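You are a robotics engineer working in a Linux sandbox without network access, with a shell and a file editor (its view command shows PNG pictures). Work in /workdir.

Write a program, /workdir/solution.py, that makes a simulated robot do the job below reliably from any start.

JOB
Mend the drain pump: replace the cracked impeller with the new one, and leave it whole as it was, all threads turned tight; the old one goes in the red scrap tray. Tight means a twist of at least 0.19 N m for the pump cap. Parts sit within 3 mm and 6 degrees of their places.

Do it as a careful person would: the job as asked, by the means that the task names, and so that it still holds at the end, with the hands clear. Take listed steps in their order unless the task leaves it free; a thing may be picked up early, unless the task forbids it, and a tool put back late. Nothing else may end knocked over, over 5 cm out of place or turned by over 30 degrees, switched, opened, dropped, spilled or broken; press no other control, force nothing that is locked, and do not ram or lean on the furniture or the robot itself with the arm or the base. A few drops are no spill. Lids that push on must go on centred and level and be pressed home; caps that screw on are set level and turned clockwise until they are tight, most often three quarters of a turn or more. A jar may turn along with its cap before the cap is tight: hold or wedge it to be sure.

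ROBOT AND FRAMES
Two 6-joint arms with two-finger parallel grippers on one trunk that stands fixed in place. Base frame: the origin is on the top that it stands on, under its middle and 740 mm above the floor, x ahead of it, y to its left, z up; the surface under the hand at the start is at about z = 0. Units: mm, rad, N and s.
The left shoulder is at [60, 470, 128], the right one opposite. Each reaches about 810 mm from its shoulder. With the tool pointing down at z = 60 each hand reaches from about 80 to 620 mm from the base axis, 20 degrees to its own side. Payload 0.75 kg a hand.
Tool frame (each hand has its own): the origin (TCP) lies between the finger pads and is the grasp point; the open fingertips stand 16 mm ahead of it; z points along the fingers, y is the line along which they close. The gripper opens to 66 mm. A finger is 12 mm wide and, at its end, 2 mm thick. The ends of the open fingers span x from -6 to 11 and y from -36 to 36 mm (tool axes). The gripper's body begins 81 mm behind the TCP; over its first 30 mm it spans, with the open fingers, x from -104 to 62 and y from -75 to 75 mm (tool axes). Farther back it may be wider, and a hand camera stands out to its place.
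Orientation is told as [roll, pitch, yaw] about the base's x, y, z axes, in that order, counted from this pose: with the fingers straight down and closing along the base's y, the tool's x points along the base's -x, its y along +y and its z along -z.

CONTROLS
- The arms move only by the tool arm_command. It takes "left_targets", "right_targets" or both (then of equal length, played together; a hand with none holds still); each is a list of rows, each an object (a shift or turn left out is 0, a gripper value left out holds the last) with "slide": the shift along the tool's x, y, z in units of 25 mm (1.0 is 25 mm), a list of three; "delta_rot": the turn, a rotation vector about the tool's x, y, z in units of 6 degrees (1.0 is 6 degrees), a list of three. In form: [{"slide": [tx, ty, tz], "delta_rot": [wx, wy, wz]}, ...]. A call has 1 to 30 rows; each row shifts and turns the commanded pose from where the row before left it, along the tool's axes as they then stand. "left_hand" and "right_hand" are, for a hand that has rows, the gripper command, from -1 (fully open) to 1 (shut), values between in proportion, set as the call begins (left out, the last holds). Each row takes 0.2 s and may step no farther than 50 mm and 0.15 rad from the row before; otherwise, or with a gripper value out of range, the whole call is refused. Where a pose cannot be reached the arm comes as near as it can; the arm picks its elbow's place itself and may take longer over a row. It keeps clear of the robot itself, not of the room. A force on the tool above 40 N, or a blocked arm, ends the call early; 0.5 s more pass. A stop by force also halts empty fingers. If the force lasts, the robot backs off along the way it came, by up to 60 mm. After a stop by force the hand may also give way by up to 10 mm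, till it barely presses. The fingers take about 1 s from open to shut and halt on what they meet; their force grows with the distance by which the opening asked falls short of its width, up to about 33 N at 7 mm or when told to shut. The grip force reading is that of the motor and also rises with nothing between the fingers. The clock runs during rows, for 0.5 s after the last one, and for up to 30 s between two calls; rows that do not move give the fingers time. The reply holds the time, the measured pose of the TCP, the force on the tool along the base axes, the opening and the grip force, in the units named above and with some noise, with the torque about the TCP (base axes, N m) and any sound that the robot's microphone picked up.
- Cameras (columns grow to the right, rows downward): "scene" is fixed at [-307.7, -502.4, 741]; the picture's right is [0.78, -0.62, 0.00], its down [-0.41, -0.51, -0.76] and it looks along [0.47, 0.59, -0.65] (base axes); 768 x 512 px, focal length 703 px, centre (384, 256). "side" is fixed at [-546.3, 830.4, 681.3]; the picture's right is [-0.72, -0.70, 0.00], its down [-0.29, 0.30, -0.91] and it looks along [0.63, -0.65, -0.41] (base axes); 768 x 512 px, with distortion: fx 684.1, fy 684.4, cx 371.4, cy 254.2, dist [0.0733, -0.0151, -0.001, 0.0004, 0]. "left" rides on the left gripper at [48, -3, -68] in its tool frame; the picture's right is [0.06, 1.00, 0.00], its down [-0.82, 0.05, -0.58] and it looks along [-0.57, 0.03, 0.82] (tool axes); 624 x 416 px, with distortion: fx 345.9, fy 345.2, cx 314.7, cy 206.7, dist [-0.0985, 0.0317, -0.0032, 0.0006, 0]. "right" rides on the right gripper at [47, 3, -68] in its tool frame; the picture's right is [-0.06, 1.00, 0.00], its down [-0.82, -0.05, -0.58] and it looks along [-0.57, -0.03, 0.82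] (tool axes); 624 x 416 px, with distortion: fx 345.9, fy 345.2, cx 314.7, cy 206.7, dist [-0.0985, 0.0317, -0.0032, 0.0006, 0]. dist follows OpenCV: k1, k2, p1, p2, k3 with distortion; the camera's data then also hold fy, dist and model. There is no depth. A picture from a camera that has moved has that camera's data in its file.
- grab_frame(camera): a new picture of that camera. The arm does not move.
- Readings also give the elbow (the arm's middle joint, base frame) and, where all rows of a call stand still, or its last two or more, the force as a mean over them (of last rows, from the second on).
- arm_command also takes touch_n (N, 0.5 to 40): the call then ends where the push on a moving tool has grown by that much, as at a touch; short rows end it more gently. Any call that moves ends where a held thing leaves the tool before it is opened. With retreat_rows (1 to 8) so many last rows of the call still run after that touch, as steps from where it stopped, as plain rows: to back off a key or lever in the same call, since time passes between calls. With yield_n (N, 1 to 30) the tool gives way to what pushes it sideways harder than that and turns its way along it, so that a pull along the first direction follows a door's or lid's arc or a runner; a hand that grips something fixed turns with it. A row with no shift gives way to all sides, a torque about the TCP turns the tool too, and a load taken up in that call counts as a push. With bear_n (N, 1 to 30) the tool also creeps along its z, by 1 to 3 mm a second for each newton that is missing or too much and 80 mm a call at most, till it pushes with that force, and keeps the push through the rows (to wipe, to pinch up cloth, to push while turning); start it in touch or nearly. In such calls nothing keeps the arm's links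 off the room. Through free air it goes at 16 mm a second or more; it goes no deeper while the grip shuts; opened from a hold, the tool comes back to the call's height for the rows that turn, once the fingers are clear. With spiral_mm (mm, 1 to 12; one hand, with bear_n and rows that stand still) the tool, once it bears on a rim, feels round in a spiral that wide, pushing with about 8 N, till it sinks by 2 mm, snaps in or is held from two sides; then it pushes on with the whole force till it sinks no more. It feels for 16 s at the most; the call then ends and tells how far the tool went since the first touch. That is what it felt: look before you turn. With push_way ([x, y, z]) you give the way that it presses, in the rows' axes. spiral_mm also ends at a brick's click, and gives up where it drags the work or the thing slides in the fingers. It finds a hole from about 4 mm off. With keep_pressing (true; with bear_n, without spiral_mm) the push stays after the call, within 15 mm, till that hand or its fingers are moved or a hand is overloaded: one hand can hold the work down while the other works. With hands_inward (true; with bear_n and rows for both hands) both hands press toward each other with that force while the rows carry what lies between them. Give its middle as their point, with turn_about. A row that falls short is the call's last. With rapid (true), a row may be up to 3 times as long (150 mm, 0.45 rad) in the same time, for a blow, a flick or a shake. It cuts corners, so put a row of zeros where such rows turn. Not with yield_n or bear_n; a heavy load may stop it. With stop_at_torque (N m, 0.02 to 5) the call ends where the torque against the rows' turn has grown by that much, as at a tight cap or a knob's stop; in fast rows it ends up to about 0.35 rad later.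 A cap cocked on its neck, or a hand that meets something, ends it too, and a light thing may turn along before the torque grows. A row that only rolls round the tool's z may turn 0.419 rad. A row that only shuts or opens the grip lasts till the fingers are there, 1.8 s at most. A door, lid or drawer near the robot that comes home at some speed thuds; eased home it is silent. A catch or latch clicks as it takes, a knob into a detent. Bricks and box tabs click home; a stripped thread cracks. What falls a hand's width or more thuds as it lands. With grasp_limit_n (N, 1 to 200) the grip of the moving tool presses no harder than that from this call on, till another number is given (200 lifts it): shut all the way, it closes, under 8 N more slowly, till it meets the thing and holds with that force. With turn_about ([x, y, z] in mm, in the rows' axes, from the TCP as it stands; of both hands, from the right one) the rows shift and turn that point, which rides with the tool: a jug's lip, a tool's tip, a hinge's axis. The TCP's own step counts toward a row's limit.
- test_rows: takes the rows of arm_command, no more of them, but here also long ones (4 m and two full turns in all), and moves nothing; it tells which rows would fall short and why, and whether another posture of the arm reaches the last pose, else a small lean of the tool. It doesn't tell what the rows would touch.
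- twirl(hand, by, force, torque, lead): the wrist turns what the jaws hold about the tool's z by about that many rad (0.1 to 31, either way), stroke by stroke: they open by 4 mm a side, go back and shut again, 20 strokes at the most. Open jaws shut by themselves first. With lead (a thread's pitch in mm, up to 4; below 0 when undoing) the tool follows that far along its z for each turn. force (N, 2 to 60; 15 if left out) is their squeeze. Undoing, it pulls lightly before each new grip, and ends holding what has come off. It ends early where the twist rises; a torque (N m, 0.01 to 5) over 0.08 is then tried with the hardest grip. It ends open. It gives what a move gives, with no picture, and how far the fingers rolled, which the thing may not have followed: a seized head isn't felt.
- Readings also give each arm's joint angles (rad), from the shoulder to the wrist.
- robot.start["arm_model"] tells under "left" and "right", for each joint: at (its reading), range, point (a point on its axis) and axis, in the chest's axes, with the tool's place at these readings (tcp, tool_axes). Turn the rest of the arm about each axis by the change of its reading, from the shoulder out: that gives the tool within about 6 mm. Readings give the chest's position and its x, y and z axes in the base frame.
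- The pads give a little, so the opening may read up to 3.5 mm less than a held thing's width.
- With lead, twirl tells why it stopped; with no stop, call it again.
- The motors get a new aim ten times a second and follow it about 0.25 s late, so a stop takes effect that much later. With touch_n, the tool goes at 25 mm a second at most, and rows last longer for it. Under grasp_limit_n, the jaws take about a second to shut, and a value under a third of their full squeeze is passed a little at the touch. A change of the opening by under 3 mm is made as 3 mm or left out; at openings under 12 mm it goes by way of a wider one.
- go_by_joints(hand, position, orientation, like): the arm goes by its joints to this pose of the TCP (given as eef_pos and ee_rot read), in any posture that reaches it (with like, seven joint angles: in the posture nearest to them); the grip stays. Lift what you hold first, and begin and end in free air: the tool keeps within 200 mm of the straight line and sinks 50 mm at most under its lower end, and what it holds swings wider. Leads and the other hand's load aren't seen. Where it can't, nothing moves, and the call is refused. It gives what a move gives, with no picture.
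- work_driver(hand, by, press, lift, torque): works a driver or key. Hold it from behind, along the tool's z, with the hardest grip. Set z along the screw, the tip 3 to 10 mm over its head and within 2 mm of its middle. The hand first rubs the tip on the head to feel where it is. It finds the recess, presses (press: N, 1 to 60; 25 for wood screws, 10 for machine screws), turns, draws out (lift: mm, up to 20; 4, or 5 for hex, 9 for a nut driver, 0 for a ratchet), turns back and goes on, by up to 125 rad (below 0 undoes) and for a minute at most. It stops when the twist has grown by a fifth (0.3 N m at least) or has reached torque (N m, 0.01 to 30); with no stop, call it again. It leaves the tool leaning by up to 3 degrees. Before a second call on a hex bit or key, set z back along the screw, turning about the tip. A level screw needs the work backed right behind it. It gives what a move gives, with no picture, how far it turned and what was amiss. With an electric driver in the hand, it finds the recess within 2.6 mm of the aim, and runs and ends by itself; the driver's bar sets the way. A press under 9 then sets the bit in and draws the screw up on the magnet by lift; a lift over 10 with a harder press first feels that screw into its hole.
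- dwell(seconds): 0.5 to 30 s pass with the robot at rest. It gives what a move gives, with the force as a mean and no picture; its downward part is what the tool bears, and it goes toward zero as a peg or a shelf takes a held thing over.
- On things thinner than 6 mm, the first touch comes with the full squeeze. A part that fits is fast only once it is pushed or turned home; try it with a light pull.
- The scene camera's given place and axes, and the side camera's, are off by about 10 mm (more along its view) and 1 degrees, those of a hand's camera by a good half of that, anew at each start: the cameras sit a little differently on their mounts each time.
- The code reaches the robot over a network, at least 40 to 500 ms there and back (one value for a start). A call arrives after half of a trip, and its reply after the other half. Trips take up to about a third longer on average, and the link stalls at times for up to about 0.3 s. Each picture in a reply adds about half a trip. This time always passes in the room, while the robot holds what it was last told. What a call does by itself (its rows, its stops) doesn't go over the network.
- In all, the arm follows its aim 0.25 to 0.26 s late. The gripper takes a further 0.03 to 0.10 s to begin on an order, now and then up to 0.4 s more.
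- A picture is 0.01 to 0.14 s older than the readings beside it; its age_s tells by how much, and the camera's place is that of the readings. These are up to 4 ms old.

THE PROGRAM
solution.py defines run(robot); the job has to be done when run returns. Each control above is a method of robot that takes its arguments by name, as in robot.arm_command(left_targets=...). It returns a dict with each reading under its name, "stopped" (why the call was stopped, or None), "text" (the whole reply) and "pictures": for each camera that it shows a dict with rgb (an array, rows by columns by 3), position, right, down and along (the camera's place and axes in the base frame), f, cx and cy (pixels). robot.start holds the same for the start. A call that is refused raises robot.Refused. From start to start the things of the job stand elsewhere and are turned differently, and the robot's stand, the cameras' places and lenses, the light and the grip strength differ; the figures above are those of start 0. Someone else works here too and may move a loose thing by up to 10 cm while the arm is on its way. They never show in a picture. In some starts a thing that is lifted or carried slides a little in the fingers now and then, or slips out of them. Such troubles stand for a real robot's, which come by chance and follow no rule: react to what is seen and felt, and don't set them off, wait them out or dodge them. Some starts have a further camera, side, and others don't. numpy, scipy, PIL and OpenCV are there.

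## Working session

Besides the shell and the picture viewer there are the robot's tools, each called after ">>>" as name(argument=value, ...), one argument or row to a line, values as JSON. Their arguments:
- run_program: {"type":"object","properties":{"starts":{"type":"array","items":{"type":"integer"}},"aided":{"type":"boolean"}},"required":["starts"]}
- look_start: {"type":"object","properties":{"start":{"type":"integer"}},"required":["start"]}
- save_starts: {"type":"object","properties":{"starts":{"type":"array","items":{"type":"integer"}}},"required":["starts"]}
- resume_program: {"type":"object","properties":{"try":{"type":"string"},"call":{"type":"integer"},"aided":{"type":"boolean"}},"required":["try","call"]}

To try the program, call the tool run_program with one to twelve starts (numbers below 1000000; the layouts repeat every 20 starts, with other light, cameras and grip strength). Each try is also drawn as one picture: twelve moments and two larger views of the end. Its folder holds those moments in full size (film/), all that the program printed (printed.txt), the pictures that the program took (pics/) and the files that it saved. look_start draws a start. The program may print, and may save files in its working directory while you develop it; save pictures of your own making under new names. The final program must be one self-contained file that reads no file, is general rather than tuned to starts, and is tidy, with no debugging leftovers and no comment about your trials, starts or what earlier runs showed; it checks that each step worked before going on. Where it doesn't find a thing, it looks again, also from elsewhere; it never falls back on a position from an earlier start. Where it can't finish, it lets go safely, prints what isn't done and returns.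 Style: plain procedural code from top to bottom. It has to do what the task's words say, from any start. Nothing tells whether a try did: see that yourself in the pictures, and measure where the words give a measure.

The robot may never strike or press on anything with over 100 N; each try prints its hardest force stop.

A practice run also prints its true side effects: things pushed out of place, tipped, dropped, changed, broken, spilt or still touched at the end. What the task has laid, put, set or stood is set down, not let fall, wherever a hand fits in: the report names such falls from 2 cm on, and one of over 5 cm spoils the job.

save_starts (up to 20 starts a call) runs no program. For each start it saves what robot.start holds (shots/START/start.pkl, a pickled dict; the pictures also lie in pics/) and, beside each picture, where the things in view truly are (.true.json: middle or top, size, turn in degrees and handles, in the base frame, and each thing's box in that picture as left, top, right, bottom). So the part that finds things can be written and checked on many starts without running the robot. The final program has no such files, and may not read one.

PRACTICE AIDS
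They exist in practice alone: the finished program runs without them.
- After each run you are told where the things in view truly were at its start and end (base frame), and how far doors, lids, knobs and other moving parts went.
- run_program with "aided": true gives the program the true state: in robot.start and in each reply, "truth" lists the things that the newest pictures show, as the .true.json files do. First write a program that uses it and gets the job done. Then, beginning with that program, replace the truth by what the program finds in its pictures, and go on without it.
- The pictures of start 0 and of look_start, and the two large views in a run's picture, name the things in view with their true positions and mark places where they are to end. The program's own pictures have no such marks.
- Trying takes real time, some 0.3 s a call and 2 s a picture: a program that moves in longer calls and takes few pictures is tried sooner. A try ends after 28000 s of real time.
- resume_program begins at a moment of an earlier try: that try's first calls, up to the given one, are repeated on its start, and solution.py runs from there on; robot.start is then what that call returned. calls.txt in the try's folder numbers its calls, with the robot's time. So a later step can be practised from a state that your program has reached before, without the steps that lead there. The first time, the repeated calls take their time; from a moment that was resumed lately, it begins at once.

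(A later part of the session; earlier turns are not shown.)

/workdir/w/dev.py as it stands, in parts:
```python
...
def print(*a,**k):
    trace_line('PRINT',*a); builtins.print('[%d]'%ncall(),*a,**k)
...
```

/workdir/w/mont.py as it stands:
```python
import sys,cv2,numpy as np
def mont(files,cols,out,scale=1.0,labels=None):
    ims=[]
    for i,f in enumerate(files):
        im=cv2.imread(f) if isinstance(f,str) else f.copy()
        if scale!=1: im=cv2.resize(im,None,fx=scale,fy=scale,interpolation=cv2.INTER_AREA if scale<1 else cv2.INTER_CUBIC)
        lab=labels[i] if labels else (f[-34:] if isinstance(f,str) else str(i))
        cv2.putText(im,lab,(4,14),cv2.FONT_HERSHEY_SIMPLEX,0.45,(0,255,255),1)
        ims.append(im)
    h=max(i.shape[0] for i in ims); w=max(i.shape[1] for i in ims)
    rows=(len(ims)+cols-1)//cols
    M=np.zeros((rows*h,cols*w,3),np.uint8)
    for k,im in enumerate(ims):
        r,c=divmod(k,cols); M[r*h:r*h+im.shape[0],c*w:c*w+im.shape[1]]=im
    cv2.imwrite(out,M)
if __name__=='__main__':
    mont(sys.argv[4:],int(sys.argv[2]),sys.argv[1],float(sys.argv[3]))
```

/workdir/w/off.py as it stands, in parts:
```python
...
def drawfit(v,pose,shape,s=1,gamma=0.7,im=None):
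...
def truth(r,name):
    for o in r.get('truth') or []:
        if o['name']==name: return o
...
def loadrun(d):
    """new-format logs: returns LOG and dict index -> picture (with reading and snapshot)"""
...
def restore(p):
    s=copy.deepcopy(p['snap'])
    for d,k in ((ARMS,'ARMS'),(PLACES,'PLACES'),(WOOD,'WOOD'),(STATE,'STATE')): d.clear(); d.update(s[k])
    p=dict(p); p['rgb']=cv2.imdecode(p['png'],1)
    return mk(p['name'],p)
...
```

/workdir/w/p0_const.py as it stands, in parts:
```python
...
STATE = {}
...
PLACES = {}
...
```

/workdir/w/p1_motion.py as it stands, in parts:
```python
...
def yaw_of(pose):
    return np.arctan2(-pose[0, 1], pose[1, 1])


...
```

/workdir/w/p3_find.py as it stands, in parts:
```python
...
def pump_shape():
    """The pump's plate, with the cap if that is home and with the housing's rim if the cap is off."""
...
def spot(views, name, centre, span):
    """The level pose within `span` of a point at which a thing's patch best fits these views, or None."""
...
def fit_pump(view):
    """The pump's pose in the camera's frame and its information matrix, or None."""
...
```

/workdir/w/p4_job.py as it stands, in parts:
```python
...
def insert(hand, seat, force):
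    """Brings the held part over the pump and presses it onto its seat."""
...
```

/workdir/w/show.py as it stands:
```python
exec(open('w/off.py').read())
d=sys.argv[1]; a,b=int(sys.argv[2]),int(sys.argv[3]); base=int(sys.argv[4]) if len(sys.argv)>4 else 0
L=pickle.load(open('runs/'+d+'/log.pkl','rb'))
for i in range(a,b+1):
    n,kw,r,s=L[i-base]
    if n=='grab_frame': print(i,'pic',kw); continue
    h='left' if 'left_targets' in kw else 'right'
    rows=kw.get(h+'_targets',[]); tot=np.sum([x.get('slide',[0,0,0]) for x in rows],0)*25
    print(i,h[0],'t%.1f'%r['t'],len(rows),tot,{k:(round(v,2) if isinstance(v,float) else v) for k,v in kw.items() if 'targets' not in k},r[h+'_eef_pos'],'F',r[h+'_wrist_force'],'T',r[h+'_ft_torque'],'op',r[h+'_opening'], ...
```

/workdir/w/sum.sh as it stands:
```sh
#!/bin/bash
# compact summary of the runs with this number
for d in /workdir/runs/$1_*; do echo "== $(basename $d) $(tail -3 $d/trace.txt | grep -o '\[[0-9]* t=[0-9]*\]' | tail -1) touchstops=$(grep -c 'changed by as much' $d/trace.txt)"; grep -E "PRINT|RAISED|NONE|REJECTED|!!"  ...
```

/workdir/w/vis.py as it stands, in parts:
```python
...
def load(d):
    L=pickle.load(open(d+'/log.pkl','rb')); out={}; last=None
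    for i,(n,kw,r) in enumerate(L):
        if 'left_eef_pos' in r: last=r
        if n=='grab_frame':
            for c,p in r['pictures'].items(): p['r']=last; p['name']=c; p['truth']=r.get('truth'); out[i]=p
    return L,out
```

>>> run_program(
  starts=[6,8,9,10,12,17],
  aided=true,
)

```text
start 6: the program ran to its end; ended at 663 s after 443 calls; force stops 0; side effects: none; picture: runs/020_start6/film.png
truly, at the start (base frame, mm): drain pump middle [196.0, 98.0, 54.0], turned -111.0 degrees; new impeller middle [236.0, 327.0, 17.0], turned -116.0 degrees; pump cap middle [196.0, 98.0, 115.0], turned -111.0 degrees; pump scrap top [335.0, -175.0, 4.0], turned -104.0 degrees; green spares tray middle [293.0, 349.0, 6.0], turned -116.0 degrees; pump leaflet middle [597.0, 106.0, 133.0], turned -90.0 degrees; red scrap tray middle [335.0, -175.0, 6.0], turned -104.0 degrees
truly, at the end (base frame, mm): drain pump middle [196.0, 98.0, 54.0], turned -111.0 degrees; new impeller middle [196.0, 98.0, 73.0], turned 160.0 degrees; pump cap middle [196.0, 98.0, 115.0], turned -113.0 degrees; cracked impeller middle [337.0, -175.0, 17.0], turned -132.0 degrees; pump scrap top [335.0, -175.0, 4.0], turned -104.0 degrees; green spares tray middle [293.0, 349.0, 6.0], turned -116.0 degrees; red scrap tray middle [335.0, -175.0, 6.0], turned -104.0 degrees; blue tape gun middle [111.0, 794.0, 29.0], turned 10.0 degrees
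[333] screw cap on: the cap does not sit right in the fingers
[443] The pump is mended.

start 8: the program ran to its end; ended at 632 s after 437 calls; force stops 0; side effects: none; picture: runs/020_start8/film.png
truly, at the start (base frame, mm): drain pump middle [284.0, -7.0, 54.0], turned -116.0 degrees; new impeller middle [243.0, 195.0, 17.0], turned -88.0 degrees; pump cap middle [284.0, -7.0, 115.0], turned -116.0 degrees; pump scrap top [369.0, -286.0, 4.0], turned -102.0 degrees; green spares tray middle [283.0, 242.0, 6.0], turned -88.0 degrees; pump leaflet middle [551.0, 89.0, 133.0], turned -95.0 degrees; red scrap tray middle [369.0, -286.0, 6.0], turned -102.0 degrees
truly, at the end (base frame, mm): drain pump middle [270.0, -5.0, 54.0], turned -124.0 degrees; new impeller middle [270.0, -4.0, 73.0], turned -29.0 degrees; coin strainer middle [271.0, -5.0, 97.0], turned -124.0 degrees; pump cap middle [270.0, -5.0, 115.0], turned -124.0 degrees; cracked impeller middle [369.0, -286.0, 17.0], turned -150.0 degrees; pump scrap top [369.0, -286.0, 4.0], turned -102.0 degrees; red scrap tray middle [369.0, -286.0, 6.0], turned -102.0 degrees; green spares tray middle [283.0, 242.0, 6.0], turned -88.0 degrees; blue tape gun middle [111.0, 694.0, 29.0], turned 10.0 degrees
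[437] The pump is mended.

start 9: the program ran to its end; ended at 589 s after 392 calls; force stops 0; side effects: none; picture: runs/020_start9/film.png
truly, at the start (base frame, mm): drain pump middle [215.0, -2.0, 54.0], turned -67.0 degrees; new impeller middle [158.0, 187.0, 17.0], turned -95.0 degrees; pump cap middle [215.0, -2.0, 115.0], turned -67.0 degrees; pump scrap top [232.0, -235.0, 4.0], turned -85.0 degrees; pump leaflet middle [465.0, -125.0, 133.0], turned -95.0 degrees; red scrap tray middle [232.0, -235.0, 6.0], turned -85.0 degrees; green spares tray middle [204.0, 229.0, 6.0], turned -95.0 degrees
truly, at the end (base frame, mm): drain pump middle [215.0, -2.0, 54.0], turned -67.0 degrees; new impeller middle [215.0, -2.0, 73.0], turned -66.0 degrees; pump cap middle [215.0, -2.0, 115.0], turned -66.0 degrees; cracked impeller middle [234.0, -236.0, 17.0], turned -128.0 degrees; pump scrap top [232.0, -235.0, 4.0], turned -85.0 degrees; red scrap tray middle [232.0, -235.0, 6.0], turned -85.0 degrees; green spares tray middle [204.0, 229.0, 6.0], turned -95.0 degrees; pump leaflet middle [465.0, -125.0, 133.0], turned -95.0 degrees; blue tape gun middle [11.0, 694.0, 29.0], turned 10.0 degrees
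[392] The pump is mended.

start 10: the program ran to its end; ended at 754 s after 482 calls; force stops 0; side effects: none; picture: runs/020_start10/film.png
truly, at the start (base frame, mm): drain pump middle [245.0, 39.0, 54.0], turned -122.0 degrees; new impeller middle [198.0, 253.0, 17.0], turned -92.0 degrees; pump cap middle [245.0, 39.0, 115.0], turned -122.0 degrees; pump scrap top [266.0, -224.0, 4.0], turned -72.0 degrees; pump leaflet middle [524.0, -64.0, 133.0], turned -86.0 degrees; red scrap tray middle [266.0, -224.0, 6.0], turned -72.0 degrees; green spares tray middle [241.0, 296.0, 6.0], turned -92.0 degrees
truly, at the end (base frame, mm): drain pump middle [245.0, 38.0, 54.0], turned -122.0 degrees; new impeller middle [245.0, 39.0, 73.0], turned -33.0 degrees; pump cap middle [245.0, 38.0, 115.0], turned -124.0 degrees; cracked impeller middle [264.0, -225.0, 17.0], turned -123.0 degrees; pump scrap top [266.0, -224.0, 4.0], turned -72.0 degrees; green spares tray middle [241.0, 296.0, 6.0], turned -92.0 degrees; red scrap tray middle [266.0, -224.0, 6.0], turned -72.0 degrees
[367] screw cap on: the left arm was stopped: stopped in row 14 (left hand): the held thing left the tool; the commanded pose is now the measured one
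[482] The pump is mended.

start 12: the program ran to its end; ended at 730 s after 482 calls; force stops 0; side effects: none; picture: runs/020_start12/film.png
truly, at the start (base frame, mm): drain pump middle [359.0, 14.0, 54.0], turned -95.0 degrees; new impeller middle [209.0, 279.0, 17.0], turned -122.0 degrees; pump cap middle [359.0, 14.0, 115.0], turned -95.0 degrees; pump scrap top [314.0, -234.0, 4.0], turned -90.0 degrees; green spares tray middle [268.0, 294.0, 6.0], turned -122.0 degrees; red scrap tray middle [314.0, -234.0, 6.0], turned -90.0 degrees; pump leaflet middle [542.0, 40.0, 133.0], turned -90.0 degrees
truly, at the end (base frame, mm): drain pump middle [359.0, 14.0, 54.0], turned -95.0 degrees; new impeller middle [359.0, 13.0, 73.0], turned 177.0 degrees; pump cap middle [359.0, 14.0, 115.0], turned -95.0 degrees; cracked impeller middle [317.0, -233.0, 17.0], turned -137.0 degrees; pump scrap top [314.0, -234.0, 4.0], turned -90.0 degrees; green spares tray middle [268.0, 294.0, 6.0], turned -122.0 degrees; red scrap tray middle [314.0, -234.0, 6.0], turned -90.0 degrees; blue tape gun middle [61.0, 744.0, 29.0], turned 10.0 degrees
[482] The pump is mended.

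start 17: the program ran to its end; ended at 691 s after 450 calls; force stops 0; side effects: none; picture: runs/020_start17/film.png
truly, at the start (base frame, mm): drain pump middle [315.0, -18.0, 54.0], turned -100.0 degrees; new impeller middle [256.0, 175.0, 17.0], turned -86.0 degrees; pump cap middle [315.0, -18.0, 115.0], turned -100.0 degrees; pump scrap top [362.0, -294.0, 4.0], turned -81.0 degrees; pump leaflet middle [526.0, 54.0, 133.0], turned -88.0 degrees; green spares tray middle [295.0, 223.0, 6.0], turned -86.0 degrees; red scrap tray middle [362.0, -294.0, 6.0], turned -81.0 degrees
truly, at the end (base frame, mm): drain pump middle [273.0, 17.0, 54.0], turned -118.0 degrees; new impeller middle [273.0, 16.0, 73.0], turned -29.0 degrees; pump cap middle [273.0, 17.0, 115.0], turned -119.0 degrees; cracked impeller middle [360.0, -296.0, 17.0], turned -148.0 degrees; pump scrap top [362.0, -294.0, 4.0], turned -81.0 degrees; red scrap tray middle [362.0, -294.0, 6.0], turned -81.0 degrees; green spares tray middle [297.0, 241.0, 6.0], turned -89.0 degrees
[450] The pump is mended.
```

```bash
cd /workdir; w/sum.sh 020; grep -E "drag_pump|find_pump|calibrate_arm" runs/020_start17/trace.txt | cut -c1-120 | awk 'NR<9 || /drag/ || NR>28'
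```

```text
== 020_start10 [480 t=749] touchstops=0
  [178 t=290] fit_part['cracked impeller'] NONE
      [367] !! ['stopped in row 14 (left hand): the held thing left the tool; the commanded pose is now the']
    [367 t=552] move['left']{'step': 10} RAISED Trouble('the left arm was stopped: stopped in row 14 (left hand): the held thing left the tool; the commanded pose is now 
  [367 t=552] pick_up['left', 'cap'] RAISED Trouble('the left arm was stopped: stopped in row 14 (left hand): the held thing left the tool; the commanded pose is now the 
[367 t=552] screw_cap_on[] RAISED Trouble('the left arm was stopped: stopped in row 14 (left hand): the held thing left the tool; the commanded pose is now the measured o
PRINT screw cap on: the left arm was stopped: stopped in row 14 (left hand): the held thing left the tool; the commanded pose is now the measured one
== 020_start12 [480 t=725] touchstops=15
  [13 t=19] fit_pump[] NONE
  [194 t=295] fit_part['cracked impeller'] NONE
      [296] !! ['the left tool went since the first touch: [-0.7, 0.2, -0.9]']
      [298] !! ["left hand out of reach, approached as far as the arm can: row 1 (row 1: the arm can't take"]
== 020_start17 [448 t=686] touchstops=9
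  [10 t=16] fit_pump[] NONE
  [127 t=207] fit_pump[] NONE
  [129 t=210] fit_pump[] NONE
  [131 t=213] fit_pump[] NONE
  [134 t=217] fit_pump[] NONE
  [211 t=333] fit_part['cracked impeller'] NONE
== 020_start6 [441 t=659] touchstops=0
  [10 t=12] fit_pump[] NONE
  [15 t=17] fit_pump[] NONE
  [22 t=26] fit_pump[] NONE
    [333 t=480] fit_part['cap'] NONE
    [333 t=480] measure_hold['left'] RAISED Trouble('the cap does not sit right in the fingers')
  [333 t=480] pick_up['left', 'cap'] RAISED Trouble('the cap does not sit right in the fingers')
[333 t=480] screw_cap_on[] RAISED Trouble('the cap does not sit right in the fingers')
PRINT screw cap on: the cap does not sit right in the fingers
== 020_start8 [435 t=627] touchstops=8
  [121 t=186] fit_pump[] NONE
  [170 t=261] fit_pump[] NONE
  [172 t=263] fit_pump[] NONE
  [174 t=266] fit_pump[] NONE
  [177 t=270] fit_pump[] NONE
  [179 t=272] fit_pump[] NONE
  [181 t=275] fit_pump[] NONE
  [206 t=304] fit_part['cracked impeller'] NONE
== 020_start9 [390 t=583] touchstops=2
  [181 t=278] fit_part['cracked impeller'] NONE
  [14 t=22] find_pump['left'] (311.3 -16.4 0.0 | 82.0 tilt 0.0) true(315 -18 0 | -100 tilt 0) off=[ 0.   -0.2  -0.03 -0.
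  [24 t=37] calibrate_arm['left'] (310.1 -16.4 0.0 | 80.4 tilt 0.0) true(315 -18 0 | -100 tilt 0) off=[-0.01 -0.11 -0.13
  [38 t=54] find_pump['left'] (310.1 -16.3 0.0 | 80.5 tilt 0.0) true(315 -18 0 | -100 tilt 0) off=[-0.01 -0.12 -0.13 -0.
  [54 t=80] find_pump['left'] (310.2 -16.5 0.0 | 80.3 tilt 0.0) true(315 -18 0 | -100 tilt 0) off=[-0.01 -0.12 -0.13 -0.
  [68 t=104] find_pump['left'] (310.1 -16.4 0.0 | 80.5 tilt 0.0) true(315 -18 0 | -99 tilt 0) off=[-0.01 -0.12 -0.13 -0.
  [81 t=128] find_pump['left'] (310.0 -16.4 0.0 | 80.5 tilt 0.0) true(315 -18 0 | -99 tilt 0) off=[-0.01 -0.12 -0.13 -0.
  [95 t=152] find_pump['left'] (310.5 -16.2 0.0 | 80.4 tilt 0.0) true(315 -18 0 | -99 tilt 0) off=[-0.01 -0.12 -0.13 -0.
  [111 t=179] find_pump['left'] (310.1 -15.9 0.0 | 80.4 tilt 0.0) true(315 -18 0 | -99 tilt 0) off=[-0.01 -0.12 -0.13 -0
```

```bash
cd /workdir; sed -n '/fit_pump\[\] NONE/,$p' runs/020_start17/trace.txt | awk '/\[11[0-9] |\[1[2-7][0-9] /' | cut -c1-200 | head -40; echo; awk '/\[1[1-9][0-9] /' runs/020_start8/trace.txt | grep -E "pump|NONE" | cut -c1-170
```

```text
  [111 t=179] find_pump['left'] (310.1 -15.9 0.0 | 80.4 tilt 0.0) true(315 -18 0 | -99 tilt 0) off=[-0.01 -0.12 -0.13 -0.73  2.01 -0.49]
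  [111 t=179] find_in_pump['left', 'cap'] (310.0 -15.9 103.7 | -108.3 tilt 0.0)true(315 -18 104 | -109 tilt 0)
  [111 t=179] find_cap['left'] unscrewed 710.7
  [119 t=192] take_hold['left', 'cap', -1.24] tool(311.1 -14.8 139.2 | -108.3 tilt 0.5) F=[2.7, -3.9, 5.5] T=[0.24, 0.05, -0.03] op=13.0 tcp in part [-1.44  0.14 35.45] tilt [ 0.44 -0.23]
  [120 t=195] twist['left', 2.48] False tool(309.0 -17.2 140.1 | 32.9 tilt 0.6) F=[4.7, -12.2, 14.4] T=[0.42, 0.11, -0.07] op=13.0
  [124 t=202] find_room['left', 'cap'] [140.09 174.08   0.  ]
  [127 t=207] fit_pump[] NONE
  [129 t=210] fit_pump[] NONE
  [131 t=213] fit_pump[] NONE
  [134 t=217] fit_pump[] NONE
  [138 t=222] find_pump['left'] (268.2 18.6 0.0 | 61.7 tilt 0.0) true(273 17 0 | -118 tilt 0) off=[-0.01 -0.12 -0.13 -0.73  2.01 -0.49]
  [138 t=222] find_in_pump['left', 'cap'] (268.2 18.5 104.8 | 1.3 tilt 0.0)true(273 17 105 | 1 tilt 0)
  [138 t=222] find_cap['left'] unscrewed 839.1
  [143 t=233] take_hold['left', 'cap', -1.24] tool(268.4 18.3 136.9 | -179.0 tilt 0.2) F=[6.1, -14.2, 1.7] T=[0.33, 0.06, 0.0] op=13.0 tcp in part [ 0.18  0.05 32.06] tilt [-0.15  0.1 ]
  [144 t=236] twist['left', 2.48] False tool(268.8 17.8 137.3 | -38.1 tilt 1.7) F=[0.0, -0.2, 8.6] T=[0.35, -0.18, -0.1] op=13.0
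  [145 t=238] comes_free['left'] True tool(267.7 20.0 144.0 | -37.3 tilt 0.8) F=[-4.6, 9.2, -3.3] T=[-0.17, -0.14, -0.01] op=13.0
  [147 t=239] measure_hold['left'] tcp in part [-0.66  0.23 31.48] tilt [-0.27 -0.06] held(266.7 20.8 124.9 | 143.5 tilt 1.1)true(271 18 122 | 143 tilt 2)
  [147 t=239] > set_down['left']
    [152 t=249] press['left', 3.0]{'rows': 5} tool(141.7 173.5 32.6 | -74.1 tilt 0.3) F=[-0.8, -1.0, 2.8] T=[0.24, -0.02, -0.04] op=13.0 held(141.6 174.2 1.2 | 106.2 tilt 0.2)
[155 t=255] > take_strainer_out[]
  [157 t=257] find_room['left', 'strainer'] [308.22 228.56   0.  ]
  [160 t=261] find_pump['left'] (268.0 18.2 0.0 | 61.8 tilt 0.0) true(273 17 0 | -118 tilt 0) off=[-0.01 -0.06 -0.27 -0.7   2.09 -0.5 ]
  [163 t=264] find_in_pump['left', 'strainer'] (268.1 18.3 88.7 | 60.6 tilt 0.0)true(273 17 88 | -119 tilt 0)
  [163 t=264] > pick_up['left', 'strainer']
    [173 t=277] take_hold['left', 'strainer'] tool(268.8 15.8 113.6 | -60.1 tilt 0.2) F=[2.4, -4.5, 0.4] T=[-0.16, -0.15, 0.01] op=12.6 tcp in part [-1.31 -2.14 24.91] tilt [-0.21  0.07]
    [175 t=279] measure_hold['left'] tcp in part [-1.17 -2.1  25.23] tilt [-0.28 -0.1 ] held(267.0 20.0 132.8 | 60.6 tilt 1.1)true(272 18 132 | -119 tilt 1)
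  [175 t=279] > set_down['left']
    [179 t=287] press['left', 3.0]{'rows': 5} tool(311.8 227.0 29.9 | -44.4 tilt 0.4) F=[0.9, -1.0, 4.7] T=[0.18, 0.26, 0.0] op=12.6 held(310.2 228.7 4.6 | 76.3 tilt 0.4)

  [121 t=186] fit_pump[] NONE
  [123 t=189] find_pump['left'] (282.9 -0.6 0.0 | 57.0 tilt 0.0) true(270 -5 0 | -124 tilt 0) off=[-0.01  0.52 -0.35 -1.89 -1.37 -0.24]
  [123 t=189] find_in_pump['left', 'cap'] (283.0 -0.4 105.2 | -4.6 tilt 0.0)true(270 -5 105 | -6 tilt 0)
  [146 t=228] find_pump['left'] (283.1 0.0 0.0 | 56.9 tilt 0.0) true(270 -5 0 | -124 tilt 0) off=[-0.02  0.53 -0.38 -1.88 -1.31 -0.25]
  [149 t=230] find_in_pump['left', 'strainer'] (282.0 -0.1 89.5 | 57.4 tilt 0.0)true(270 -4 88 | -124 tilt 0)
  [170 t=261] fit_pump[] NONE
  [172 t=263] fit_pump[] NONE
  [174 t=266] fit_pump[] NONE
  [177 t=270] fit_pump[] NONE
  [179 t=272] fit_pump[] NONE
  [181 t=275] fit_pump[] NONE
  [184 t=278] find_pump['right'] (279.2 -10.2 0.0 | 59.3 tilt 0.0) true(270 -5 0 | -124 tilt 0) off=[ 0.01  0.01 -0.01 -4.22 -0.82 -0.06]
```

```bash
cd /workdir; python3 w/show.py 020_start17 119 128 | cut -c1-200; python3 w/show.py 020_start8 112 122 | cut -c1-200; cat w/pics.py; grep -n -i -E "moved|someone|thud|sound" runs/020_start17/calls.txt | head
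```

```text
119 l t191.5 1 [0 0 0] {'left_hand': 1.0} [311.8, -21.9, 137.4] F [2.7, -3.9, 5.5] T [0.24, 0.05, -0.03] op 13.0 26.1 
120 l t194.8 13 [0 0 0] {'bear_n': 7} [309.7, -24.3, 138.5] F [4.7, -12.2, 14.4] T [0.42, 0.11, -0.07] op 13.0 25.9 
121 l t196.5 1 [0 0 0] {'left_hand': -0.09} [309.5, -24.7, 137.4] F [5.2, -10.9, 3.8] T [0.23, 0.15, -0.01] op 36.0 0.0 
122 l t198.0 4 [  0.38  -0.99 -25.86] {} [310.1, -22.1, 155.8] F [-8.1, 14.8, -4.1] T [-0.22, -0.1, 0.0] op 36.0 0.0 
123 l t202.5 19 [214.29 147.36 -59.27] {} [125.6, 214.3, 204.2] F [1.6, -6.2, 2.3] T [-0.24, -0.13, 0.03] op 36.0 0.1 
124 pic {'camera': 'left'}
125 l t204.5 1 [0 0 0] {'left_hand': -1.0} [125.6, 214.5, 204.2] F [0.3, 0.9, -1.3] T [-0.1, -0.06, 0.0] op 65.9 0.0 
126 l t207.2 10 [-230.13   81.97   29.25] {} [283.9, 32.0, 177.2] F [-5.0, 12.0, -5.5] T [-0.24, -0.05, 0.0] op 65.9 0.1 
127 pic {'camera': 'left'}
128 l t209.8 6 [ -2.09 -32.91 -10.55] {} [259.6, 9.1, 189.2] F [-5.7, 12.3, -4.5] T [-0.17, -0.05, 0.0] op 65.9 0.1 
112 l t171.2 2 [-0.23  2.35 -0.83] {} [288.5, -0.2, 142.4] F [-3.3, 5.3, -0.3] T [0.18, 0.07, -0.02] op 36.0 0.0 
113 l t172.4 1 [0 0 0] {'left_hand': 1.0} [287.9, -0.7, 142.3] F [-0.6, 1.3, 5.1] T [0.2, 0.12, -0.01] op 13.1 21.2 
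114 l t175.6 13 [0 0 0] {'bear_n': 7} [287.2, -0.4, 143.5] F [-4.0, 9.5, 4.8] T [-0.04, -0.1, -0.04] op 13.1 21.0 
115 l t177.2 1 [0 0 0] {'left_hand': -0.09} [287.5, -0.7, 143.1] F [4.1, -7.2, 2.7] T [0.15, 0.09, -0.01] op 36.0 0.2 
116 l t178.5 4 [ -0.41   1.55 -25.07] {} [287.9, 0.2, 162.1] F [-6.5, 12.4, -3.9] T [-0.19, -0.04, -0.03] op 36.0 0.0 
117 l t182.3 16 [230.02 121.35 -37.73] {} [123.5, 229.3, 202.6] F [1.8, -5.1, 1.6] T [-0.19, -0.03, 0.01] op 36.0 0.1 
118 pic {'camera': 'left'}
119 l t184.0 1 [0 0 0] {'left_hand': -1.0} [123.1, 229.3, 202.6] F [-1.1, 1.2, -0.8] T [-0.16, -0.05, -0.02] op 66.0 0.0 
120 l t186.4 9 [-216.82   65.75   10.75] {} [262.3, 55.4, 186.5] F [-4.3, 8.7, -2.5] T [-0.02, -0.07, 0.0] op 66.0 0.1 
121 pic {'camera': 'left'}
122 l t188.6 6 [ -1.66 -31.95  -5.28] {} [239.1, 34.2, 192.0] F [-3.2, 9.1, -3.1] T [-0.03, -0.05, 0.01] op 66.0 0.1 
exec(open('w/off.py').read())
d=sys.argv[1]; idx=[int(x) for x in sys.argv[2].split(',')]; base=int(sys.argv[3]) if len(sys.argv)>3 else 0
L,P=loadrun('runs/'+d); ims=[]
for i in idx:
    im=cv2.imdecode(P[i-base]['png'],1)[...,::-1].copy(); im=cv2.resize(im,(624,416)); cv2.putText(im,str(i),(5,25),0,0.9,(0,255,255),2); ims.append(im)
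n=3 if len(ims)>4 else 2 if len(ims)>1 else 1
while len(ims)%n: ims.append(ims[0]*0)
cv2.imwrite('w/m1.png',np.vstack([np.hstack(ims[i:i+n]) for i in range(0,len(ims),n)]))
```

```bash
cd /workdir; cat > w/d6.py <<'E'
import sys; sys.path.insert(0,'w')
exec(open('w/off.py').read())
ims=[]
_fs=fit_shape
def fit_shape(*a,**k):
    r=_fs(*a,**k); FITS.append(r); return r
for a in sys.argv[1:]:
    run,idx=a.split(':'); L,P=loadrun('runs/'+run)
    for i in map(int,idx.split(',')):
        v=restore(P[i]); FITS=[]; s=fit_pump(v); t=truth(P[i],'drain pump')
        f=spot([v],'pump',PLACES['pump'][:3,3],140)
        print(run,i,STATE['cap'],s is not None,'last',PLACES['pump'][:2,3],round(np.degrees(yaw_of(PLACES['pump']))),'spot',None if f is None else (f[:2,3],round(np.degrees(yaw_of(f)))),'true',t and (t['centre'][:2],t['yaw']),[r[2][:2].tolist() for r in FITS])
        b=max(FITS,key=lambda r:r[2][:,0].sum()); im=drawfit(v,b[0],pump_shape()); cv2.putText(im,run[4:]+':'+str(i),(5,25),0,0.8,(0,255,255),2); ims.append(im)
while len(ims)%3: ims.append(ims[0]*0)
cv2.imwrite('w/m1.png',np.vstack([np.hstack(ims[k:k+3]) for k in range(0,len(ims),3)]))
E
python3 w/d6.py 020_start6:10,15,22 020_start8:121,170,172 020_start17:127,129 020_start12:13
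```

```text
020_start6 10 home False last [224. 108.] 68 spot None true ([196.0, 98.0], -111.0) [[[32, 45], [7, 60]]]
020_start6 15 home False last [194.14  93.53] 69 spot (array([194.14,  93.53]), 68) true ([196.0, 98.0], -111.0) [[[60, 60], [36, 60]], [[60, 60], [36, 60]], [[0, 83], [40, 60]]]
020_start6 22 home False last [194.39  93.33] 69 spot (array([194.39,  93.33]), 68) true ([196.0, 98.0], -111.0) [[[58, 58], [35, 60]], [[58, 58], [35, 60]], [[0, 83], [41, 60]]]
020_start8 121 loose False last [297.39  -2.64] 65 spot None true ([270.0, -5.0], -124.0) [[[10, 50]]]
020_start8 170 off False last [283.12   0.02] 57 spot None true ([270.0, -5.0], -124.0) [[[6, 75], [7, 60]]]
020_start8 172 off False last [283.12   0.02] 57 spot None true ([270.0, -5.0], -124.0) [[[0, 57], [4, 60]]]
020_start17 127 loose False last [310.09 -15.92] 80 spot None true ([273.0, 17.0], -118.0) [[[1, 52]]]
020_start17 129 loose False last [310.09 -15.92] 80 spot None true ([273.0, 17.0], -118.0) [[[3, 56]]]
020_start12 13 home False last [354.49  13.85] 86 spot (array([350.49,  17.85]), 84) true ([359.0, 14.0], -95.0) [[[59, 59], [36, 60]], [[59, 59], [36, 60]], [[0, 82], [43, 60]]]
```

View /workdir/w/m1.png

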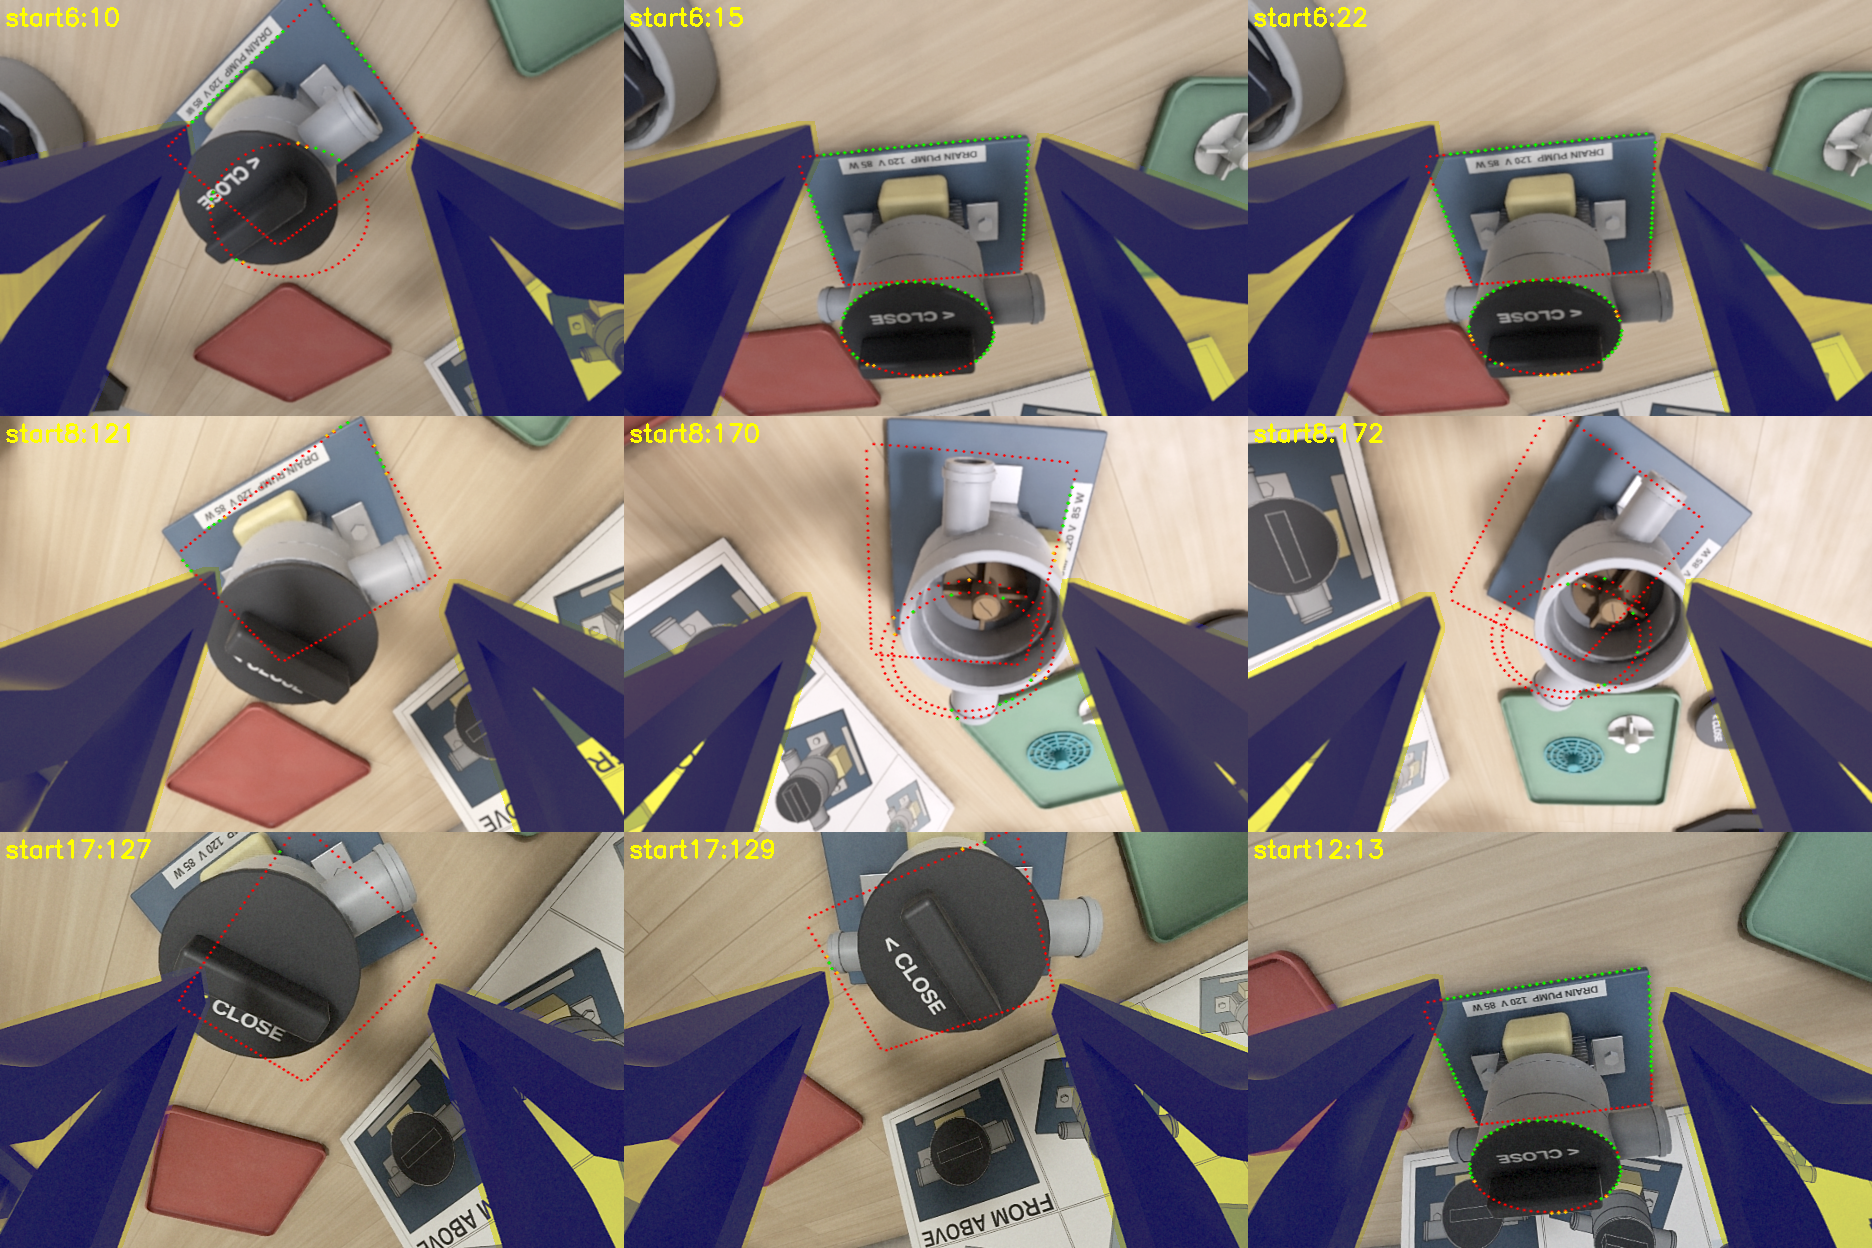

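```bash
cd /workdir; awk '/\[(28[5-9]|29[0-9]|30[0-9]) /' runs/020_start12/trace.txt | cut -c1-220; python3 w/show.py 020_start12 286 300 | cut -c1-190;  awk '/\[(32[0-9]|33[0-9]|34[0-9]|35[0-9]) /' runs/020_start6/trace.txt | cut -c1-200 | head -20;  python3 w/pics.py 020_start6 333
```

```text
    [289 t=431] move['left']{'within': 0.8} err [ 2.24 -0.65  2.08  0.49  0.11 -0.31]
    [295 t=438] ease_down['left'] left 9.4 tool(353.6 12.0 101.6 | -94.5 tilt 0.4) F=[6.3, -8.2, -0.5] T=[0.04, 0.09, 0.01] op=13.4 held(353.7 14.3 69.4 | -94.2 tilt 0.1)
    [296 t=456] press['left', 8.0]{'spiral_mm': 4} tool(352.5 11.6 92.2 | -93.1 tilt 2.7) F=[1.2, 6.0, 6.3] T=[-0.23, -0.06, -0.02] op=13.4 held(353.6 12.8 60.0 | -92.9 tilt 2.6)
    [296 t=456] ease_down['left'] left 0.0 tool(352.5 11.6 92.2 | -93.1 tilt 2.7) F=[1.2, 6.0, 6.3] T=[-0.23, -0.06, -0.02] op=13.4 held(353.6 12.8 60.0 | -92.9 tilt 2.6)
    [297 t=458] press['left', 10.0] tool(352.7 11.3 91.8 | -93.1 tilt 2.7) F=[2.3, 3.5, 11.8] T=[-0.04, 0.08, -0.03] op=13.4 held(353.9 12.5 59.6 | -92.9 tilt 2.7)
  [303 t=467] find_pump['left'] (352.7 14.0 0.0 | 84.7 tilt 0.0) true(359 14 0 | -95 tilt 0) off=[-0.   -0.31  0.06  0.09  1.53 -1.48]
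  [306 t=470] find_in_pump['left', 'new impeller'] (353.3 13.8 60.4 | 87.5 tilt 0.0)true(358 14 60 | 178 tilt 0)
  [306 t=470] is_seated['left', 'new impeller'] True true(358 14 60 | 178 tilt 0)
[307 t=472] > put_strainer_in[]
  [307 t=472] find_in_pump['left', 'strainer'] Nonetrue(282 243 4 | -77 tilt 0)
  [307 t=472] is_seated['left', 'strainer'] False true(282 243 4 | -77 tilt 0)
286 l t428.3 2 [3.15 2.59 2.03] {} [356.6, 6.6, 108.8] F [0.6, -1.1, 2.3] T [0.13, 0.16, 0.01] op 13.4 33.5 
287 l t429.4 2 [ 1.36 -1.88  0.06] {} [356.8, 8.4, 107.0] F [3.9, -5.4, 2.6] T [-0.01, -0.08, 0.03] op 13.4 32.9 
288 l t430.4 2 [-2.54 -1.42 -3.11] {} [356.1, 9.2, 108.4] F [-6.8, 12.0, -3.3] T [-0.23, -0.11, -0.02] op 13.4 33.5 
289 l t431.4 2 [-1.96  0.28 -0.2 ] {} [356.1, 5.5, 110.8] F [2.6, -3.2, 1.7] T [0.17, 0.11, -0.01] op 13.4 33.0 
290 l t432.4 2 [ 3.71  0.35 -7.81] {} [354.7, 8.1, 104.4] F [9.5, -16.5, 1.3] T [0.21, 0.08, 0.02] op 13.4 33.1 
291 l t433.4 2 [0.16 1.44 2.46] {} [355.8, 7.7, 102.2] F [9.7, -15.8, 1.4] T [0.12, 0.11, -0.05] op 13.4 33.0 
292 l t434.4 2 [ 1.08 -0.78 14.55] {} [356.3, 8.1, 101.1] F [2.8, -5.6, 3.3] T [0.18, 0.12, 0.0] op 13.4 32.9 
293 l t435.4 2 [-1.52 -2.45  2.54] {} [356.2, 8.1, 100.8] F [2.6, -3.3, 3.9] T [0.04, 0.03, 0.03] op 13.4 33.0 
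294 l t436.5 2 [-0.52 -0.38  0.74] {} [356.4, 7.7, 100.0] F [-1.0, 2.5, 1.2] T [-0.12, -0.01, -0.01] op 13.4 33.3 
295 l t437.5 2 [-0.3  -0.52 -7.78] {} [356.7, 7.7, 99.1] F [6.3, -8.2, -0.5] T [0.04, 0.09, 0.01] op 13.4 33.0 
296 l t455.5 8 [0 0 0] {'bear_n': 8, 'spiral_mm': 4} [355.6, 7.3, 90.0] F [1.2, 6.0, 6.3] T [-0.23, -0.06, -0.02] op 13.4 32.6 
297 l t457.7 8 [0 0 0] {'bear_n': 10} [355.8, 7.0, 89.6] F [2.3, 3.5, 11.8] T [-0.04, 0.08, -0.03] op 13.4 32.9 
298 l t459.6 1 [0 0 0] {'left_hand': 0.21} [355.8, 7.1, 89.9] F [0.4, -0.3, 0.4] T [-0.02, -0.01, -0.03] op 25.6 0.0 
299 l t462.0 9 [ -1.27   3.04 -62.23] {} [339.4, 2.8, 136.3] F [-8.4, 13.5, -4.0] T [-0.19, -0.08, -0.03] op 25.6 0.0 
300 l t464.1 1 [0 0 0] {'left_hand': -1.0} [339.4, 2.7, 136.1] F [5.1, -8.7, 4.2] T [0.15, 0.17, 0.03] op 65.6 0.0 
  [320 t=464] find_pump['left'] (192.3 94.5 0.0 | 68.1 tilt 0.0) true(196 98 0 | -111 tilt 0) off=[ 0.   -0.26  0.17  3.22 -0.81 -1.08]
  [325 t=469] find_outside['left', 'cap'] (103.3 211.6 0.3 | 101.3 tilt 0.0)true(105 214 0 | 101 tilt 0)
  [325 t=469] > pick_up['left', 'cap']
    [331 t=477] take_hold['left', 'cap'] tool(103.6 212.0 36.2 | -78.8 tilt 0.1) F=[-0.4, 0.8, 6.8] T=[0.14, -0.21, 0.01] op=12.9 tcp in part [ 0.34 -0.04 35.87] tilt [ 0.08 -0.07]
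    [333 t=480] fit_part['cap'] NONE
    [333 t=480] measure_hold['left'] RAISED Trouble('the cap does not sit right in the fingers')
  [333 t=480] pick_up['left', 'cap'] RAISED Trouble('the cap does not sit right in the fingers')
[333 t=480] screw_cap_on[] RAISED Trouble('the cap does not sit right in the fingers')
[333 t=480] > set_down['left']
  [336 t=486] press['left', 3.0]{'rows': 5} tool(104.6 211.6 44.4 | -80.4 tilt 0.3) F=[0.3, -0.6, 5.3] T=[-0.02, -0.02, 0.0] op=12.9 held(104.5 211.0 8.6 | 99.8 tilt 0.3)
[339 t=491] > screw_cap_on[]
  [339 t=491] find_in_pump['left', 'cap'] Nonetrue(107 214 0 | 101 tilt 0)
  [339 t=491] find_cap['left'] unscrewed 895.0
  [342 t=494] find_pump['left'] (192.0 94.3 0.0 | 68.1 tilt 0.0) true(196 98 0 | -111 tilt 0) off=[ 0.   -0.26  0.17  3.22 -0.81 -1.08]
  [347 t=499] find_outside['left', 'cap'] (105.1 211.0 0.2 | 101.3 tilt 0.0)true(107 214 0 | 101 tilt 0)
  [347 t=499] > pick_up['left', 'cap']
    [352 t=506] take_hold['left', 'cap'] tool(105.3 211.6 36.0 | -78.3 tilt 0.2) F=[-0.1, 0.7, 3.1] T=[-0.14, 0.08, -0.03] op=12.9 tcp in part [ 0.47  0.06 35.75] tilt [0.16 0.1 ]
    [354 t=510] measure_hold['left'] tcp in part [ 0.48  0.05 35.42] tilt [0.17 0.22] held(105.9 213.2 128.9 | 101.2 tilt 0.4)true(108 216 128 | 102 tilt 0)
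  [354 t=510] > insert['left', 6.0]
    [356 t=512] measure_hold['left'] tcp in part [ 0.51  0.09 35.32] tilt [0.19 0.28] held(192.0 93.1 120.9 | 63.3 tilt 0.5)true(196 97 119 | 64 tilt 1)
```

View /workdir/w/m1.png

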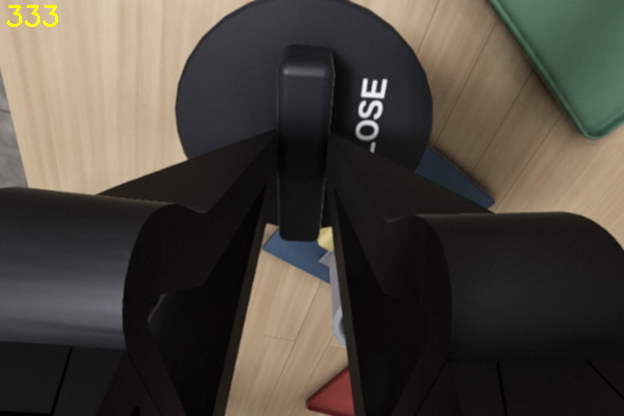

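```bash
cd /workdir; cat > w/txt.py <<'E'
import pickle,sys
L=pickle.load(open('runs/'+sys.argv[1]+'/log.pkl','rb'))
for i in map(int,sys.argv[2].split(',')):
    r=L[i][2]; print(i,[l for l in r['text'].split('\n') if not l.startswith(('right_','chest','left_w','left_f','left_g','left_el'))])
    if len(sys.argv)>3: print(L[i][1])
E
python3 w/txt.py 020_start12 297,298,299,300; python3 w/txt.py 020_start12 299 rows | tail -1 | cut -c1-900;  python3 w/show.py 020_start12 281 286 | cut -c1-190; python3 w/show.py 020_start12 301 305 | cut -c1-190
```

```text
297 ['t: 457.7', 'left_eef_pos: [355.8, 7.0, 89.6]', 'left_ee_rot: [0.044, -0.054, -1.602]', 'left_mean force: [4.06, 0.98, 12.1]', 'left_opening: 13.4', 'left_joint angles: [1.004, 0.693, 0.0, 0.984, -0.005, 1.395, -0.597]', "left joints allow a turn about the tool's z of: [2.443, -3.665]"]
298 ['t: 459.6', 'left_eef_pos: [355.8, 7.1, 89.9]', 'left_ee_rot: [0.044, -0.054, -1.602]', 'left_mean force: [-0.3, 0.42, 0.27]', 'left_opening: 25.6', 'left_joint angles: [1.004, 0.691, 0.0, 0.986, -0.005, 1.395, -0.597]', "left hand out of reach, approached as far as the arm can: row 1 (row 1: the arm can't take that pose from this posture; short by 0.0 mm and 0.052 rad)", "left joints allow a turn about the tool's z of: [2.443, -3.665]"]
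299 ['t: 462.0', 'left_eef_pos: [339.4, 2.8, 136.3]', 'left_ee_rot: [0.005, -0.009, -1.604]', 'left_opening: 25.6', 'left_joint angles: [1.031, 0.723, 0.0, 0.771, 0.0, 1.637, -0.572]', "left joints allow a turn about the tool's z of: [2.443, -3.491]"]
300 ['t: 464.1', 'left_eef_pos: [339.4, 2.7, 136.1]', 'left_ee_rot: [0.005, -0.009, -1.604]', 'left_mean force: [4.99, -8.08, 2.93]', 'left_opening: 65.6', 'left_joint angles: [1.031, 0.724, 0.0, 0.773, 0.0, 1.635, -0.572]', "left joints allow a turn about the tool's z of: [2.443, -3.491]"]
{'left_targets': [{'slide': [-0.04935289890784907, 0.008881299968805307, -0.43321296186058694], 'delta_rot': [0.05394998138242369, 0.020425255033326418, -0.00609551870213318]}, {'slide': [0.07342833788532131, 0.05606851757586535, 0.11903261915577813], 'delta_rot': [0.1513922375862264, 0.21972571712634986, -0.038166543690865876]}, {'slide': [-0.016936318601341475, 0.012955991521945032, -0.3624372776679031], 'delta_rot': [0.0361857701985224, 0.043872988097141546, 0.07557313099476319]}, {'slide': [-0.01509955036732279, 0.011692149332664468, -0.3624996105044832], 'delta_rot': [0.03631029447539929, 0.04372362800216204, -0.00082200411532132]}, {'slide': [-0.013356024448017048, 0.0102449430489863, -0.36253882964998924], 'delta_rot': [0.03631868948962766, 0.043717874871898016, -0.0008231774737181264]}, {'slide': [-0.011592407076162175, 0.008782962171546855, -0.36255077738425634], 'delta_rot': [0
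281 pic {'camera': 'left'}
282 l t424.2 10 [ 3.65  1.45 40.22] {'touch_n': 15} [354.8, 5.4, 110.7] F [9.4, -14.1, 2.9] T [0.23, 0.03, 0.01] op 13.4 33.1 
283 l t425.3 2 [2.5  0.68 1.98] {} [355.5, 9.1, 105.2] F [9.4, -13.6, 0.2] T [0.12, 0.05, -0.01] op 13.4 32.8 
284 l t426.3 2 [-1.52 -1.32  7.52] {} [355.6, 9.7, 111.4] F [-8.4, 13.0, -2.1] T [-0.23, -0.04, -0.01] op 13.4 32.7 
285 l t427.3 2 [-2.65  0.2   2.21] {} [354.3, 7.3, 109.0] F [-7.6, 11.0, -2.3] T [0.21, 0.04, 0.01] op 13.4 33.0 
286 l t428.3 2 [3.15 2.59 2.03] {} [356.6, 6.6, 108.8] F [0.6, -1.1, 2.3] T [0.13, 0.16, 0.01] op 13.4 33.5 
301 l t465.3 3 [ -0.27   0.11 -26.35] {} [339.7, 2.6, 163.1] F [-9.2, 15.2, -5.9] T [-0.24, -0.09, -0.03] op 65.6 0.1 
302 l t467.3 7 [ 59.32  -2.23 -35.55] {} [322.4, 58.7, 186.6] F [8.2, -13.4, 3.5] T [0.14, 0.15, -0.02] op 65.6 0.0 
303 pic {'camera': 'left'}
304 l t469.1 3 [-44.89  -0.33  34.55] {} [347.4, 23.6, 163.0] F [-7.8, 12.2, -4.7] T [-0.14, -0.21, 0.03] op 65.6 0.1 
305 l t470.1 2 [-1.11 -1.94 17.31] {} [350.5, 21.4, 150.5] F [1.7, -1.8, 4.5] T [0.15, 0.15, 0.01] op 65.6 0.1 
```

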